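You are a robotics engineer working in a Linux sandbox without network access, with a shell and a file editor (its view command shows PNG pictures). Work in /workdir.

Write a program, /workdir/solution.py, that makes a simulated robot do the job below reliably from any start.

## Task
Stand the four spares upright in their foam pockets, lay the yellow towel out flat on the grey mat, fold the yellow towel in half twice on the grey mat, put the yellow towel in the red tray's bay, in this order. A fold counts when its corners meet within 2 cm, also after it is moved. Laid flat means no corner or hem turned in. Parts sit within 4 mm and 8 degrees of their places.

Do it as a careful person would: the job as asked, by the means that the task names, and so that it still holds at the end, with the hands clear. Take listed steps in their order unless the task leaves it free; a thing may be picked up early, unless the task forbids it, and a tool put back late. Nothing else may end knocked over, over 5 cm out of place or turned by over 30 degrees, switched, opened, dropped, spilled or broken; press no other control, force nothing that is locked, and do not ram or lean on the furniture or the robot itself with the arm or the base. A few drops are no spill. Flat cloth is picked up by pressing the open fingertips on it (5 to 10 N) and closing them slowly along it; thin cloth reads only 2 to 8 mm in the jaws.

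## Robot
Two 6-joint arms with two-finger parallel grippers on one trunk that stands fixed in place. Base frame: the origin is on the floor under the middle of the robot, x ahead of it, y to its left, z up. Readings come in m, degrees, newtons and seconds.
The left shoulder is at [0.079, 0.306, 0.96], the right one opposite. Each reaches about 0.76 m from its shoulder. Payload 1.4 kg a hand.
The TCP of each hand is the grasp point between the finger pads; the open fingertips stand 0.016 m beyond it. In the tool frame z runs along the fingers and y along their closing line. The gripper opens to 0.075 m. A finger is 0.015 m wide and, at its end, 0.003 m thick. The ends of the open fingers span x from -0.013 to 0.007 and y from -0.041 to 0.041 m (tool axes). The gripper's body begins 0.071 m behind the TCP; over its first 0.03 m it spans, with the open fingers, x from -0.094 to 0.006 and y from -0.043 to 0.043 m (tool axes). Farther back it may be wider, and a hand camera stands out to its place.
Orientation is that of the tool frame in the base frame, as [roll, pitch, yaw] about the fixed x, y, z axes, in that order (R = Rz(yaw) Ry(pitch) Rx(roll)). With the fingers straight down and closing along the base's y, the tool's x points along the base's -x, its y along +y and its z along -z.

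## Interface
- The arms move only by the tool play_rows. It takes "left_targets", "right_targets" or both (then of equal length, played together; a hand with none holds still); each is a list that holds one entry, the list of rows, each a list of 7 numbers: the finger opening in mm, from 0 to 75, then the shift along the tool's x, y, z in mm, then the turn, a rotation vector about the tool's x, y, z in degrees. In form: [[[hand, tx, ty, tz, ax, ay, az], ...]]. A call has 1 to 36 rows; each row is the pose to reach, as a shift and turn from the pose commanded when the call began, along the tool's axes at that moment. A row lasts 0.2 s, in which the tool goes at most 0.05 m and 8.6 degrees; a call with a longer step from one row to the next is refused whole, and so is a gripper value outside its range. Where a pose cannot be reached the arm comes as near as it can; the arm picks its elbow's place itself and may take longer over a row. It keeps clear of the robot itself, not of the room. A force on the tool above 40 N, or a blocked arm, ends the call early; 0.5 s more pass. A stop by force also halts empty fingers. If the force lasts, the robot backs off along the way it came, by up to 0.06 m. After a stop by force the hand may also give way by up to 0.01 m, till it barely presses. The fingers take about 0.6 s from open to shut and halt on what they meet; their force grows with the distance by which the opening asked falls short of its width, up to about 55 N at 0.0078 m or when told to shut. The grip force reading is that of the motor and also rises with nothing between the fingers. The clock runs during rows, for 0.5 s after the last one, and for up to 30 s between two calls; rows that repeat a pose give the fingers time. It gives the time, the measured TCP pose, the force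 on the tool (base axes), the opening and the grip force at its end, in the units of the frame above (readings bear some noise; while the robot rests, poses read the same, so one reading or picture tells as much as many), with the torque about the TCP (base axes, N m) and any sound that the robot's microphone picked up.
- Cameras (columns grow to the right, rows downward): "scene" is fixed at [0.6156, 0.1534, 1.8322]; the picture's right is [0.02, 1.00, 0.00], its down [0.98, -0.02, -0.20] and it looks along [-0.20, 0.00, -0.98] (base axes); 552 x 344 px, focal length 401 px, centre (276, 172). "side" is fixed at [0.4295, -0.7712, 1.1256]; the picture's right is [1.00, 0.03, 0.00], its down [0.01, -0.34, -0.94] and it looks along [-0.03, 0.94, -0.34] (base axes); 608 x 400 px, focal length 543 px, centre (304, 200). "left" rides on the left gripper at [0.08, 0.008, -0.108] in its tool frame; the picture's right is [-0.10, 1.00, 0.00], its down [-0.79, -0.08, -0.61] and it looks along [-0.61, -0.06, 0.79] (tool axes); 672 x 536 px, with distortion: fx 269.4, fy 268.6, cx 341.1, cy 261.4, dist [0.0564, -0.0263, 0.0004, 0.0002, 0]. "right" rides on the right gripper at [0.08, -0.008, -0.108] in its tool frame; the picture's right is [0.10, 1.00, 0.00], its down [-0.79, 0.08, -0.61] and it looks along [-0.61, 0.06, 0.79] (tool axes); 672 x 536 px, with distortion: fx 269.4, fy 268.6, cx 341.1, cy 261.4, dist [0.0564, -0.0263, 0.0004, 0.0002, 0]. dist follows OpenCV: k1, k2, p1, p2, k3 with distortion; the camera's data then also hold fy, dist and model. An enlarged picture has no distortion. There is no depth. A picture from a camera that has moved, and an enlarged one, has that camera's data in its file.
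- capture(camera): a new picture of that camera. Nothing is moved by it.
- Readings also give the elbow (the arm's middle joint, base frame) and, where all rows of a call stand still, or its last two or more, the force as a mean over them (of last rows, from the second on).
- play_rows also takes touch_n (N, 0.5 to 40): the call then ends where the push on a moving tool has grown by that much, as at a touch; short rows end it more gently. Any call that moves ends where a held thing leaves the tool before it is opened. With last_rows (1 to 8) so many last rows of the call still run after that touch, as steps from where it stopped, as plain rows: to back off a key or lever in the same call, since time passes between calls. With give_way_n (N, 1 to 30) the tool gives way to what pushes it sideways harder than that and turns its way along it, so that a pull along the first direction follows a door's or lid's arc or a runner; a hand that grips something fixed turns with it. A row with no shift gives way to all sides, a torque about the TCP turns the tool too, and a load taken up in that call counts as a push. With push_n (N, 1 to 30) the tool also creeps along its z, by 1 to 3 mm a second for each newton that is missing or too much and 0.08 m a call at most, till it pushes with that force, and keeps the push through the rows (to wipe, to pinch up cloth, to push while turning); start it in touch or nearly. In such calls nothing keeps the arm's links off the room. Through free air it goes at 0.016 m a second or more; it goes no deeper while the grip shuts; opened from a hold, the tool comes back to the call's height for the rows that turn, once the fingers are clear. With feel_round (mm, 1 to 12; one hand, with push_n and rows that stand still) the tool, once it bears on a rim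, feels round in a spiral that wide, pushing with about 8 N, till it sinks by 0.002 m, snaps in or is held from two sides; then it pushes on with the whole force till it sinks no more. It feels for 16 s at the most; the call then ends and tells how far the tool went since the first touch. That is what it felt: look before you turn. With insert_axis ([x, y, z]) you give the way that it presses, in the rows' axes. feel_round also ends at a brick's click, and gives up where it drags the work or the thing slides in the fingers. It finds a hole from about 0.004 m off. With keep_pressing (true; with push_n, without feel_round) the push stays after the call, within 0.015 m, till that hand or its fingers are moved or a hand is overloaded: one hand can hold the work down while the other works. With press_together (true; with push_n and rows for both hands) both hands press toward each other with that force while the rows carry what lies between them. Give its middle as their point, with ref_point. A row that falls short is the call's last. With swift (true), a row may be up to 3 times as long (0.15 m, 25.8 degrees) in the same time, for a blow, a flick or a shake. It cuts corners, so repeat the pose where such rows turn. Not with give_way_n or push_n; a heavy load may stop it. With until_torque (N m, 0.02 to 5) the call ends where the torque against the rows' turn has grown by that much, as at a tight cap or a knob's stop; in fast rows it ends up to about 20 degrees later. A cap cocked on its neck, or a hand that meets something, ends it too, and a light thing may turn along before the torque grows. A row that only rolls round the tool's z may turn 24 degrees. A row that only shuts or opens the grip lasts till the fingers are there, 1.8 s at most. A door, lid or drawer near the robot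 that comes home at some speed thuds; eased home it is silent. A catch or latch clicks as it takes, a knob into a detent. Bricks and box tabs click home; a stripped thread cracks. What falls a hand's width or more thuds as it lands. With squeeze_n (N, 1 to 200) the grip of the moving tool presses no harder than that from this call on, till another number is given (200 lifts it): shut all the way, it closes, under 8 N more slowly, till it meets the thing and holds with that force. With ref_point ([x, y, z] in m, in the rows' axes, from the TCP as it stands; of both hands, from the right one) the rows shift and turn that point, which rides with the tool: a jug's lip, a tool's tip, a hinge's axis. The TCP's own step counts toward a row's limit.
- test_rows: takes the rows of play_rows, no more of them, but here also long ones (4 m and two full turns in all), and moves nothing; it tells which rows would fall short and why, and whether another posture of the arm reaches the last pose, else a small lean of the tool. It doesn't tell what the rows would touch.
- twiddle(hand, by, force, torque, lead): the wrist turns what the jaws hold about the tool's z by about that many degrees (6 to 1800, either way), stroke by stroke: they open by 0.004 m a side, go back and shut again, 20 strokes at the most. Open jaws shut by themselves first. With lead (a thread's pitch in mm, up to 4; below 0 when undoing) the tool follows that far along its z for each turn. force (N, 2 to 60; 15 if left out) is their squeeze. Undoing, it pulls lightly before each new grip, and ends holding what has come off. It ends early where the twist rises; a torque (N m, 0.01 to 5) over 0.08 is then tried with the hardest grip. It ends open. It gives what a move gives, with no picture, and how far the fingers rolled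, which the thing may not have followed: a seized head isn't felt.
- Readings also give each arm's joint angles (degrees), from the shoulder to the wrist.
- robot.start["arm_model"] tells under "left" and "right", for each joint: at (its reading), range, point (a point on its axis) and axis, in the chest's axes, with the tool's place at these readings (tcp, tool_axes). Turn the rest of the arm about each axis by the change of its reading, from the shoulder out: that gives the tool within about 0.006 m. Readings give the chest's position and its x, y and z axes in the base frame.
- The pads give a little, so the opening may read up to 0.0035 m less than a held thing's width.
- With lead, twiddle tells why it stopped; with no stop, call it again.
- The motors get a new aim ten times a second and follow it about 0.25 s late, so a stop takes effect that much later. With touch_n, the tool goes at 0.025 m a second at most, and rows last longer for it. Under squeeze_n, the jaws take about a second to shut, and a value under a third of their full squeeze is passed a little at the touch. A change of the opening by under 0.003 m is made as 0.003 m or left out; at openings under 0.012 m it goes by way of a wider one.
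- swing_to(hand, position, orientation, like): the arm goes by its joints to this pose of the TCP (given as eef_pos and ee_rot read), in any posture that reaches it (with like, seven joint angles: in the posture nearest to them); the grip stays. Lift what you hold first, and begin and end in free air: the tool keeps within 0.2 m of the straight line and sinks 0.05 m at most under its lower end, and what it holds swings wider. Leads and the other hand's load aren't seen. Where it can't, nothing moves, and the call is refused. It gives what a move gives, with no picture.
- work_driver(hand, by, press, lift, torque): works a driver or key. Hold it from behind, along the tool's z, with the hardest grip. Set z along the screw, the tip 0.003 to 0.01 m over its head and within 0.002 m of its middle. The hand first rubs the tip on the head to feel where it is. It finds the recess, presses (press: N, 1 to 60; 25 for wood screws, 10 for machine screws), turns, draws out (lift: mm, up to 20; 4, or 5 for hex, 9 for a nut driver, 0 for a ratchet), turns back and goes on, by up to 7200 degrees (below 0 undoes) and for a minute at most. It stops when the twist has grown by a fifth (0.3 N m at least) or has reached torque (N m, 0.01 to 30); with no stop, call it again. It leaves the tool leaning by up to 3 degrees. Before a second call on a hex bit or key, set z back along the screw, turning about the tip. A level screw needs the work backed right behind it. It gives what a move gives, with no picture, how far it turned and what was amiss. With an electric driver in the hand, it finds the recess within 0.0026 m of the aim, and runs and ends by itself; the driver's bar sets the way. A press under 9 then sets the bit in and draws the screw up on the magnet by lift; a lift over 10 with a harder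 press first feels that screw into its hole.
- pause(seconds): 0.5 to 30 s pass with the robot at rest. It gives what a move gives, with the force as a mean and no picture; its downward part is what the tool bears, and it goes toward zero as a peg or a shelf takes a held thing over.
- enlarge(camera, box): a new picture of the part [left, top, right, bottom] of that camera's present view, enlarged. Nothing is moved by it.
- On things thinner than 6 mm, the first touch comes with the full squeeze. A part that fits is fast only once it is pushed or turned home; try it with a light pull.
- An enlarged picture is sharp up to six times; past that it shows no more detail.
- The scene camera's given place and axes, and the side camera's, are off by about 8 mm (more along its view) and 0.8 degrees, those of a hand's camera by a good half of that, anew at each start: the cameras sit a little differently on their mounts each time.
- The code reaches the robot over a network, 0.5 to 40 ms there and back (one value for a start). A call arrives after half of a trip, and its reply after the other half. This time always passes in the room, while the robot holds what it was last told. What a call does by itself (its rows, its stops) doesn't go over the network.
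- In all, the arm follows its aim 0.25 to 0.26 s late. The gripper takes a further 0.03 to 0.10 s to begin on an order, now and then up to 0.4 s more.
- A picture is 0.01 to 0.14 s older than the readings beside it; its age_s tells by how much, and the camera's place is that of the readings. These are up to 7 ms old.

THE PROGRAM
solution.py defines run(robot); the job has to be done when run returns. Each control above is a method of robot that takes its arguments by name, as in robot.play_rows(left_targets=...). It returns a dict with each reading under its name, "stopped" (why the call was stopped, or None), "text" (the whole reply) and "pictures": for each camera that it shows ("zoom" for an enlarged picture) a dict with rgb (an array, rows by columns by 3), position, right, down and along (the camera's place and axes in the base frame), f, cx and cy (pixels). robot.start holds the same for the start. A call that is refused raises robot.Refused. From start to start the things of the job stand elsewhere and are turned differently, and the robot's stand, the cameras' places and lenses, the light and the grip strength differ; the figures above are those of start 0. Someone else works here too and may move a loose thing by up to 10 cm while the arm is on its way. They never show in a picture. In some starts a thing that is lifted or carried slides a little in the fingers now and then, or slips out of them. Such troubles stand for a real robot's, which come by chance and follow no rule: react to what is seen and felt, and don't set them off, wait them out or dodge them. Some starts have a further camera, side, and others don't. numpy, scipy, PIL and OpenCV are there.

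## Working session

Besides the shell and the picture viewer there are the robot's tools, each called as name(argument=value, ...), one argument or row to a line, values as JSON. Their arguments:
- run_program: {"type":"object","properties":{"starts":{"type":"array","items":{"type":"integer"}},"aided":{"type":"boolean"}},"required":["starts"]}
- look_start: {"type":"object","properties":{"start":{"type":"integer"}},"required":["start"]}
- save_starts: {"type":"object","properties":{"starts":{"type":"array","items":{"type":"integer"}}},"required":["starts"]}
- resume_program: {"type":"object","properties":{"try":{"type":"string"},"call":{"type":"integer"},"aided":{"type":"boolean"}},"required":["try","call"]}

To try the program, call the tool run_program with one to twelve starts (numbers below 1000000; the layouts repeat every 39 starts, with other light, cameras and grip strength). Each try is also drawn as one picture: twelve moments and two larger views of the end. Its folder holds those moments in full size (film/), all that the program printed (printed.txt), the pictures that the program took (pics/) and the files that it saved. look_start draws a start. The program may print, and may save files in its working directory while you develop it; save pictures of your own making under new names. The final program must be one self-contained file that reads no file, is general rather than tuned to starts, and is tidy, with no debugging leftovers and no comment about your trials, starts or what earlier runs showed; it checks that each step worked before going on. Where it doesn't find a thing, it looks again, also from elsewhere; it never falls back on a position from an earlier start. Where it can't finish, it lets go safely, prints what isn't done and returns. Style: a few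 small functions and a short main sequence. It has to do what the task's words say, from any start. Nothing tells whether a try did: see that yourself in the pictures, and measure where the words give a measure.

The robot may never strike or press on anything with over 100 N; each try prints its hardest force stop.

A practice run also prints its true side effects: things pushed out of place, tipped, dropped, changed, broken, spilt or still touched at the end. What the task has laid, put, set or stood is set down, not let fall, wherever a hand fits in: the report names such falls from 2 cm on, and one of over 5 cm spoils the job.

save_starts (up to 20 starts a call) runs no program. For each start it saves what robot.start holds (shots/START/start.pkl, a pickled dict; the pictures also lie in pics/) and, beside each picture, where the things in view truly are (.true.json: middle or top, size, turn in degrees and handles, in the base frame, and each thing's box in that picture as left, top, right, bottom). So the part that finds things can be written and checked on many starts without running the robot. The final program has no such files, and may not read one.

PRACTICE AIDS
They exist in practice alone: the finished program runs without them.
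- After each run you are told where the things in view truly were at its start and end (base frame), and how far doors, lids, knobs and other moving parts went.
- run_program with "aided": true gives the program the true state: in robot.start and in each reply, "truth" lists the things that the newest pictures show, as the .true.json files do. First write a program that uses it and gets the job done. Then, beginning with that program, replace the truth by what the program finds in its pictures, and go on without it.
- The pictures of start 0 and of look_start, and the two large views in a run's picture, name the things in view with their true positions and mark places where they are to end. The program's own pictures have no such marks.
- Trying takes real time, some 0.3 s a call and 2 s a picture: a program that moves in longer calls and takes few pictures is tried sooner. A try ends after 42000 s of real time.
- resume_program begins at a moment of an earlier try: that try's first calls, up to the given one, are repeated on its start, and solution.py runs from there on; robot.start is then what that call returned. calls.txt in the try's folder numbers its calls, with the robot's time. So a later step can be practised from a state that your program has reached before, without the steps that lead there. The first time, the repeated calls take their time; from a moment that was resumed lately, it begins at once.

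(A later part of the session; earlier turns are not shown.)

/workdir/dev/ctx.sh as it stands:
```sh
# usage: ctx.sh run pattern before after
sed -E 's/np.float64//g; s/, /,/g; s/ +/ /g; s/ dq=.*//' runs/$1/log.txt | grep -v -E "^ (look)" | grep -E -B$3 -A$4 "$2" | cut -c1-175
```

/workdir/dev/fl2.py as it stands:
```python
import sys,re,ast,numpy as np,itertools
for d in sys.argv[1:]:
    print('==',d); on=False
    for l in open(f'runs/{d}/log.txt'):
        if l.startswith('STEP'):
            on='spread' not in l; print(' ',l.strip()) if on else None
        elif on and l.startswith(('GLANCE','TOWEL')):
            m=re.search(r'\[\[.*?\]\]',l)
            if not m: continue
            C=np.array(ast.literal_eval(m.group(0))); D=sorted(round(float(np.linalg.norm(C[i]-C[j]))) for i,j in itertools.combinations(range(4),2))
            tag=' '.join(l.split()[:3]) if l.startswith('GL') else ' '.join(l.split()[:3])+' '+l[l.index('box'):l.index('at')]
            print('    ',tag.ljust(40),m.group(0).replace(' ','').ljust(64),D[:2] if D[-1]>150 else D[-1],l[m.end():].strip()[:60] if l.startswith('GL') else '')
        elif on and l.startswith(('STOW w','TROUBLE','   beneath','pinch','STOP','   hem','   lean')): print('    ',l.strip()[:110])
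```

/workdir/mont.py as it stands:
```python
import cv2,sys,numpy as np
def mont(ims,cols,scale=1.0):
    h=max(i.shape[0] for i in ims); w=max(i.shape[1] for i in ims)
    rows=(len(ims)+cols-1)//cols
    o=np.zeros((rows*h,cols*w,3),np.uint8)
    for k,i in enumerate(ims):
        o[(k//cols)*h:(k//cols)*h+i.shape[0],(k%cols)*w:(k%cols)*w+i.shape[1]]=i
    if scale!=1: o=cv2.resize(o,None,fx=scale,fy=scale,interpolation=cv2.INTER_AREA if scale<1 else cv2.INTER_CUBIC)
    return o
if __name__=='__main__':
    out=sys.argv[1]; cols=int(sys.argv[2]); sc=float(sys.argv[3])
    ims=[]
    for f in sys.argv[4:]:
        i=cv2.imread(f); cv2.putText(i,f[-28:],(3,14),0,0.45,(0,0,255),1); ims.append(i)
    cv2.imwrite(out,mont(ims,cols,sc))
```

```bash
cd /workdir; python dev/fl2.py 026_start9 026_start84 026_start2 026_start17 026_start48 2>&1 | grep -v -E "lean|hem |pressed|slid|hanging|left [0-9]" | sed -E "s/ +/ /g; s/np.float64//g" | cut -c1-170
```

```text
== 026_start9
 STEP fold_away 282.6
 GLANCE closed 296.6 [[-77,-157,6],[186,-154,13],[189,214,3],[-69,217,5]] [258, 263] {'left': ([-66, 201, 4], 0.0077), 'right': ([-74, -145, 5], 
 GLANCE drawn 301.0 [[-153,-154,142],[42,-156,12],[48,208,3],[-156,212,143]] [234, 247] {'left': ([-154, 197, 142], 0.0032), 'right': ([-151, -144, 
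 GLANCE arched 304.7 [[22,-148,40],[40,-156,12],[48,208,3],[-3,220,73]] [34, 87] {'left': ([-4, 205, 72], 0.0032), 'right': ([21, -141, 39], 
 GLANCE placed 308.3 [[34,-152,14],[38,-160,9],[52,208,3],[43,221,15]] [10, 20] {'left': ([41, 206, 14], 0.0035), 'right': ([34, -142, 15], 
 GLANCE let go [[42,-153,14],[39,-159,10],[56,209,3],[48,218,11]] [8, 14] {}
 TOWEL 54 318.7 box [141. 382.] [[42,-153,14],[39,-159,10],[56,209,3],[48,218,11]] [8, 14] 
 STEP fold_across 318.7
 GLANCE closed 331.8 [[44,-148,17],[27,-160,6],[55,207,3],[47,214,11]] [13, 24] {'left': ([-1, -135, 7], 0.0051)}
 GLANCE arched 338.5 [[53,187,51],[40,163,62],[55,207,3],[47,214,11]] 75 {'left': ([1, 180, 48], 0.0051)}
 GLANCE placed 341.0 [[50,211,22],[30,191,48],[54,210,3],[45,217,11]] 54 {'left': ([0, 201, 22], 0.0051)}
 GLANCE let go [[52,214,14],[46,208,21],[53,212,3],[45,218,10]] 20 {}
 TOWEL 62 349.1 box [140. 196.] [[52,214,14],[46,208,21],[53,212,3],[45,218,10]] 20 
 STEP turn_bundle 349.1
 TOWEL 66 369.2 box [194. 138.] [[-116,-18,15],[-112,-23,21],[-114,-18,3],[-120,-25,10]] 19 
 STEP stow 369.2
 GLANCE closed 383.3 [[-97,-31,39],[-93,-36,44],[-94,-30,8],[-90,-29,24]] 37 {'right': ([-81, -51, 13], 0.0086)}
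 GLANCE placed 397.5 [[-57,-278,38],[-56,-283,44],[-46,-271,21],[-45,-276,25]] 28 {'right': ([-33, -296, 18], 0.0083)}
 GLANCE opened 399.9 [[-72,-264,21],[-68,-269,26],[-65,-260,7],[-68,-271,15]] 21 {}
 TOWEL 78 406.1 box [193. 145.] [[-72,-264,19],[-68,-268,25],[-65,-260,7],[-69,-270,14]] 20 
 TOWEL 83 406.1 box [193. 145.] [[-72,-264,19],[-68,-268,25],[-65,-260,7],[-69,-270,14]] 20 
== 026_start84
 STEP fold_away 308.8
 GLANCE closed 323.2 [[-120,-184,7],[148,-178,5],[139,197,6],[-130,192,4]] [268, 269] {'left': ([-125, 177, 5], 0.0082), 'right': ([-119, -170, 6]
 GLANCE drawn 327.6 [[-180,-166,141],[18,-171,5],[19,202,5],[-187,201,141]] [240, 247] {'left': ([-185, 187, 145], 0.0023), 'right': ([-182, -156, 
 GLANCE arched 331.2 [[-5,-164,36],[15,-171,5],[19,203,5],[4,210,35]] [34, 38] {'left': ([3, 195, 37], 0.0023), 'right': ([-5, -149, 41], 0
 GLANCE placed 333.9 [[7,-164,11],[10,-172,3],[22,202,3],[16,210,15]] [12, 16] {'left': ([14, 194, 14], 0.0023), 'right': ([6, -152, 15], 0
 GLANCE let go [[17,-164,10],[15,-172,3],[21,202,3],[17,209,10]] [11, 11] {}
 TOWEL 54 344.6 box [142. 385.] [[17,-164,10],[15,-172,3],[21,202,3],[17,209,10]] [11, 11] 
 STEP fold_across 344.6
 GLANCE closed 357.1 [[14,-160,12],[-1,-168,3],[21,201,3],[16,206,10]] [10, 19] {'left': ([-48, -140, 7], 0.0051)}
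 GLANCE arched 363.7 [[14,188,47],[-1,157,63],[21,201,3],[16,206,10]] 78 {'left': ([-53, 171, 48], 0.0051)}
 GLANCE placed 366.6 [[15,199,35],[-2,177,54],[21,201,3],[16,206,10]] 61 {'left': ([-53, 185, 39], 0.0051)}
 GLANCE let go [[14,205,16],[6,196,25],[21,201,3],[16,206,9]] 27 {}
 TOWEL 62 374.2 box [144. 191.] [[14,205,16],[6,196,25],[21,201,3],[16,206,9]] 27 
 STEP turn_bundle 374.2
 TOWEL 66 392.3 box [194. 148.] [[-148,-16,15],[-139,-23,22],[-143,-10,3],[-149,-15,9]] 23 
 STEP stow 392.3
 GLANCE closed 407.3 [[-121,-13,26],[-119,-23,33],[-121,-11,3],[-123,-13,17]] 32 {'right': ([-112, -43, 13], 0.0086)}
 GLANCE placed 421.5 [[-47,-264,28],[-48,-275,35],[-37,-262,7],[-45,-264,16]] 33 {'right': ([-36, -294, 19], 0.0082)}
 GLANCE opened 424.1 [[-47,-261,18],[-43,-269,24],[-32,-259,7],[-43,-260,11]] 23 {}
 TOWEL 78 430.3 box [197. 155.] [[-48,-261,17],[-42,-268,25],[-34,-259,7],[-44,-261,11]] 22 
 TOWEL 83 430.3 box [197. 155.] [[-48,-261,17],[-42,-268,25],[-34,-259,7],[-44,-261,11]] 22 
== 026_start2
 STEP fold_away 129.5
 GLANCE closed 144.6 [[-165,-176,7],[99,-160,9],[95,205,4],[-171,203,4]] [264, 266] {'left': ([-167, 191, 5], 0.0079), 'right': ([-165, -160, 4]
 GLANCE drawn 149.0 [[-239,-174,143],[-46,-172,9],[-38,192,4],[-241,198,142]] [235, 246] {'left': ([-241, 187, 142], 0.0025), 'right': ([-240, -160, 
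 GLANCE arched 152.2 [[-67,-168,41],[-46,-172,9],[-38,192,3],[-86,206,69]] [38, 83] {'left': ([-88, 194, 71], 0.0025), 'right': ([-66, -152, 45]
 GLANCE placed 155.6 [[-56,-169,11],[-44,-173,3],[-32,189,3],[-48,207,15]] [15, 27] {'left': ([-47, 193, 16], 0.0025), 'right': ([-56, -155, 14]
 GLANCE let go [[-39,-166,20],[-46,-174,7],[-37,193,3],[-45,205,13]] [17, 18] {}
 TOWEL 38 167.0 box [145. 384.] [[-39,-166,20],[-46,-174,7],[-37,193,3],[-45,205,13]] [17, 18] 
 STEP fold_across 167.0
 GLANCE closed 179.6 [[-34,-145,23],[-39,-153,9],[-37,190,3],[-46,201,13]] [17, 17] {'left': ([-61, -149, 8], 0.005)}
 GLANCE arched 185.9 [[-43,186,41],[-49,170,50],[-37,190,3],[-46,201,13]] 52 {'left': ([-69, 167, 48], 0.0047)}
 GLANCE placed 188.4 [[-41,202,19],[-49,190,29],[-36,194,3],[-45,205,12]] 29 {'left': ([-72, 190, 26], 0.0047)}
 GLANCE let go [[-43,204,13],[-52,197,22],[-36,194,3],[-45,205,7]] 25 {}
 TOWEL 46 196.0 box [139. 195.] [[-43,204,13],[-52,197,22],[-36,194,3],[-45,205,7]] 25 
 STEP turn_bundle 196.0
 TOWEL 50 214.3 box [196. 140.] [[-203,-25,12],[-197,-35,20],[-195,-21,3],[-206,-29,9]] 22 
 STEP stow 214.3
 GLANCE closed 228.7 [[-173,-25,34],[-171,-30,37],[-173,-26,7],[-165,-31,10]] 30 {'right': ([-163, -51, 13], 0.0083)}
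 GLANCE placed 243.4 [[-57,-273,35],[-59,-279,40],[-52,-276,9],[-44,-280,16]] 32 {'right': ([-43, -297, 20], 0.0079)}
 GLANCE opened 246.0 [[-60,-262,17],[-62,-271,29],[-50,-257,7],[-63,-266,8]] 29 {}
 TOWEL 62 252.2 box [197. 151.] [[-61,-263,16],[-63,-271,27],[-52,-258,7],[-64,-266,7]] 26 
 TOWEL 67 252.2 box [196. 151.] [[-61,-263,16],[-63,-271,27],[-52,-258,7],[-64,-266,7]] 26 
== 026_start17
 STEP fold_away 197.1
 GLANCE closed 211.5 [[83,201,7],[-181,208,5],[-191,-171,5],[75,-166,14]] [264, 266] {'left': ([-178, 192, 4], 0.0083), 'right': ([-186, -155, 4]
 GLANCE drawn 216.0 [[-68,206,6],[-271,204,145],[-270,-167,138],[-75,-161,14]] [231, 246] {'left': ([-270, 190, 143], 0.0024), 'right': ([-268, -153, 
 GLANCE arched 219.6 [[-68,206,6],[-115,215,72],[-97,-157,38],[-77,-161,14]] [31, 82] {'left': ([-118, 202, 70], 0.0024), 'right': ([-98, -145, 38
 GLANCE placed 223.5 [[-63,207,3],[-76,217,17],[-79,-161,13],[-71,-160,10]] [9, 22] {'left': ([-77, 203, 16], 0.0024), 'right': ([-78, -146, 13]
 GLANCE let go [[-65,209,5],[-70,217,14],[-67,-155,16],[-73,-163,11]] [11, 13] {}
 TOWEL 46 233.8 box [141. 384.] [[-65,209,5],[-70,217,14],[-67,-155,16],[-73,-163,11]] [11, 13] 
 STEP fold_across 233.8
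 GLANCE closed 247.2 [[-65,204,5],[-70,211,13],[-65,-149,13],[-78,-155,10]] [12, 15] {'left': ([-117, -139, 9], 0.0063)}
 GLANCE arched 253.8 [[-64,205,5],[-70,211,13],[-84,200,30],[-79,161,28]] 53 {'left': ([-120, 181, 45], 0.0036)}
 GLANCE placed 256.7 [[-59,208,5],[-64,215,14],[-74,205,23],[-79,177,17]] 41 {'left': ([-117, 198, 35], 0.0036)}
 GLANCE let go [[-59,208,5],[-64,215,13],[-76,212,25],[-79,197,27]] 32 {}
 TOWEL 54 265.1 box [140. 193.] [[-59,208,5],[-64,215,13],[-76,212,25],[-79,197,27]] 32 
 STEP turn_bundle 265.1
 TOWEL 58 285.1 box [192. 146.] [[-190,1,5],[-198,-4,13],[-203,-20,23],[-188,-19,30]] 32 
 STEP stow 285.1
 GLANCE closed 298.9 [[-162,-2,18],[-161,-8,24],[-168,-12,41],[-165,-18,42]] 29 {'right': ([-158, -33, 16], 0.0083)}
 GLANCE placed 313.9 [[-44,-258,15],[-40,-263,24],[-52,-268,39],[-50,-272,42]] 31 {'right': ([-33, -288, 21], 0.0078)}
 GLANCE opened 316.5 [[-46,-249,7],[-58,-253,14],[-69,-267,26],[-61,-269,29]] 35 {}
 TOWEL 70 322.9 box [202. 161.] [[-48,-249,7],[-61,-254,13],[-75,-272,16],[-63,-270,23]] 37 
 TOWEL 75 322.9 box [202. 161.] [[-48,-249,7],[-61,-254,13],[-75,-272,16],[-63,-270,23]] 37 
== 026_start48
 STEP fold_away 305.9
 GLANCE closed 321.1 [[-96,-160,2],[170,-158,10],[174,212,3],[-94,217,4]] [266, 268] {'left': ([-91, 200, 3], 0.0083), 'right': ([-96, -146, 3], 
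 GLANCE drawn 325.5 [[-151,-162,134],[45,-157,10],[50,210,3],[-151,214,142]] [232, 244] {'left': ([-151, 198, 142], 0.0025), 'right': ([-151, -151, 
 GLANCE arched 329.2 [[20,-152,22],[42,-157,10],[51,210,3],[2,224,70]] [26, 84] {'left': ([-1, 208, 71], 0.0025), 'right': ([19, -143, 28], 
 GLANCE placed 332.7 [[34,-156,7],[43,-160,3],[59,209,3],[47,223,17]] [11, 23] {'left': ([44, 206, 16], 0.0025), 'right': ([35, -145, 14], 
 GLANCE let go [[42,-155,11],[43,-159,5],[56,212,3],[51,220,9]] [7, 11] {}
 TOWEL 55 343.9 box [140. 385.] [[42,-155,11],[43,-159,5],[56,212,3],[51,220,9]] [7, 11] 
 STEP fold_across 343.9
 GLANCE closed 357.2 [[39,-140,24],[36,-140,19],[57,210,3],[52,218,9]] [6, 11] {'left': ([24, -134, 6], 0.0065)}
 GLANCE arched 364.5 [[0,197,56],[-5,197,58],[57,210,3],[53,218,9]] 84 {'left': ([-23, 186, 49], 0.006)}
 GLANCE placed 367.5 [[46,213,30],[42,213,33],[58,210,3],[54,218,9]] 34 {'left': ([23, 201, 25], 0.0057)}
 GLANCE let go [[39,222,14],[42,214,21],[58,210,3],[54,218,9]] 25 {}
 TOWEL 63 375.9 box [148. 196.] [[39,222,14],[42,214,21],[58,210,3],[54,218,9]] 25 
 STEP turn_bundle 375.9
 TOWEL 67 395.9 box [196. 149.] [[-120,-31,15],[-112,-28,21],[-110,-12,3],[-117,-17,9]] 25 
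 STEP stow 395.9
 GLANCE closed 410.7 [[-86,-28,29],[-89,-39,45],[-96,-23,16],[-83,-18,18]] 35 {'right': ([-76, -53, 14], 0.0088)}
 GLANCE placed 425.0 [[-42,-279,27],[-50,-290,42],[-46,-273,12],[-37,-270,18]] 35 {'right': ([-27, -305, 19], 0.0085)}
 GLANCE opened 427.5 [[-60,-278,13],[-58,-277,27],[-46,-257,7],[-56,-266,8]] 31 {}
 TOWEL 79 433.8 box [197. 152.] [[-60,-279,12],[-59,-278,26],[-46,-258,7],[-57,-266,8]] 30 
 TOWEL 84 433.8 box [196. 152.] [[-60,-279,12],[-59,-278,26],[-46,-258,7],[-57,-266,8]] 30 
```

```bash
cd /workdir; python dev/bundle.py 4 125 026_start9:64,80 026_start84:64,80 026_start2:48,64 026_start17:56,72 026_start48:65,81 026_start80:56,72
```

```text
(no output)
```

View /workdir/v/a.png

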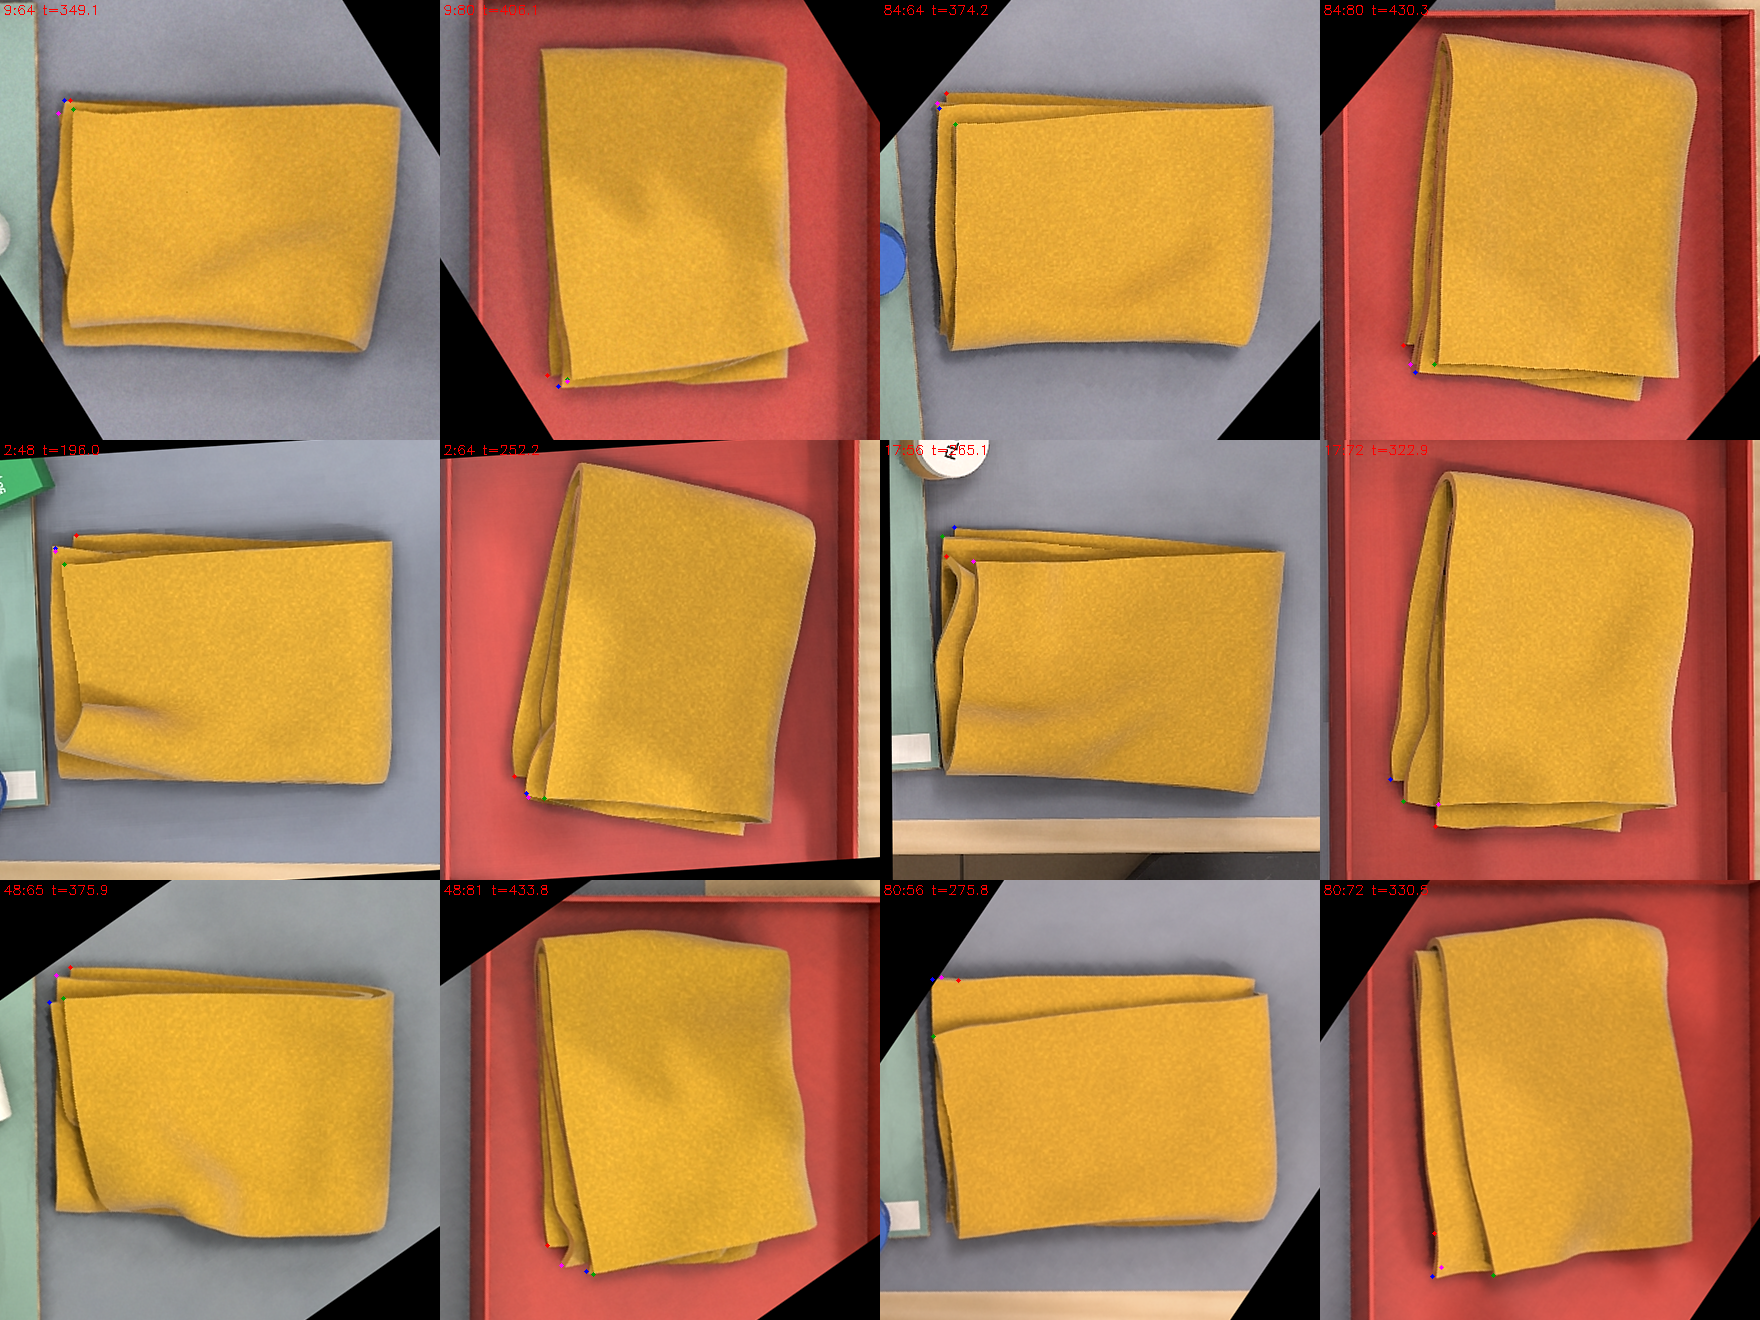

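```bash
cd /workdir; ls; ls src dev; wc -l src/*.py; cat solution.py
```

```text
dev
mont.py
pics
runs
shots
solution.py
src
start0
v
dev:
__pycache__
aid.py
an1.py
an2.py
an3.py
an4.py
an5.py
bundle.py
crop.py
ctx.sh
exp_stow.py
fake.py
fl.sh
fl2.py
head.py
kin.py
lg.sh
lib.py
mot.py
old_towel.py
poses.pkl
show.py
src_012
src_013
src_015
src_017
src_018
src_021
src_023
src_025
t1.py
t10.py
t11.py
t12.py
t13.py
t14.py
t15.py
t16.py
t17.py
t18.py
t19.py
t2.py
t20.py
t21.py
t22.py
t23.py
t24.py
t25.py
t26.py
t27.py
t28.py
t29.py
t3.py
t30.py
t31.py
t32.py
t33.py
t34.py
t35.py
t36.py
t37.py
t38.py
t39.py
t4.py
t40.py
t41.py
t42.py
t43.py
t5.py
t6.py
t7.py
t8.py
t9.py
top.py
vis0.py
zoomv.py

src:
a_base.py
b_sight.py
c_arm.py
d_room.py
e_spare_sight.py
f_spare_plans.py
g_spare_moves.py
h_outline.py
i_cloth.py
j_towel.py
k_folds.py
l_main.py
   128 src/a_base.py
   220 src/b_sight.py
   354 src/c_arm.py
    65 src/d_room.py
   186 src/e_spare_sight.py
   136 src/f_spare_plans.py
   263 src/g_spare_moves.py
    77 src/h_outline.py
   195 src/i_cloth.py
   183 src/j_towel.py
   118 src/k_folds.py
    56 src/l_main.py
  1981 total
import glob, traceback
for _f in sorted(glob.glob('/workdir/src/[a-z]_*.py'))+['/workdir/dev/aid.py']: exec(compile(open(_f).read(),_f,'exec'))
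def run(robot):
    global LIMIT
    LIMIT=420
    V=[dict(inset2=a,swing2=b,aside2=c) for a,b,c in ((.018,0,-.008),(.045,0,0),(.068,0,0),(.018,.05,-.004),(.045,.025,0),(.068,0,0),(.045,0,0),(.018,.05,-.004),(.068,0,0),(.032,.035,-.002),(.045,0,0),(.068,0,0))]
    k=[2,41,80,6,45,84,9,48,12,51,17,13].index(which(robot)); VARIANTS[:]=V[k-1:]+V[:k-1] if k else V[-1:]+V[:-1]
    note('WALL',time.ctime(),k,P)
    rig=Rig(robot)
    try:
        rig.get_bearings(); survey(rig)
        while put_towel_away(rig) is True: note('RESULT True',rig.t)
    except Exception: note('END',traceback.format_exc())
    note('END',rig.t,time.ctime())
```

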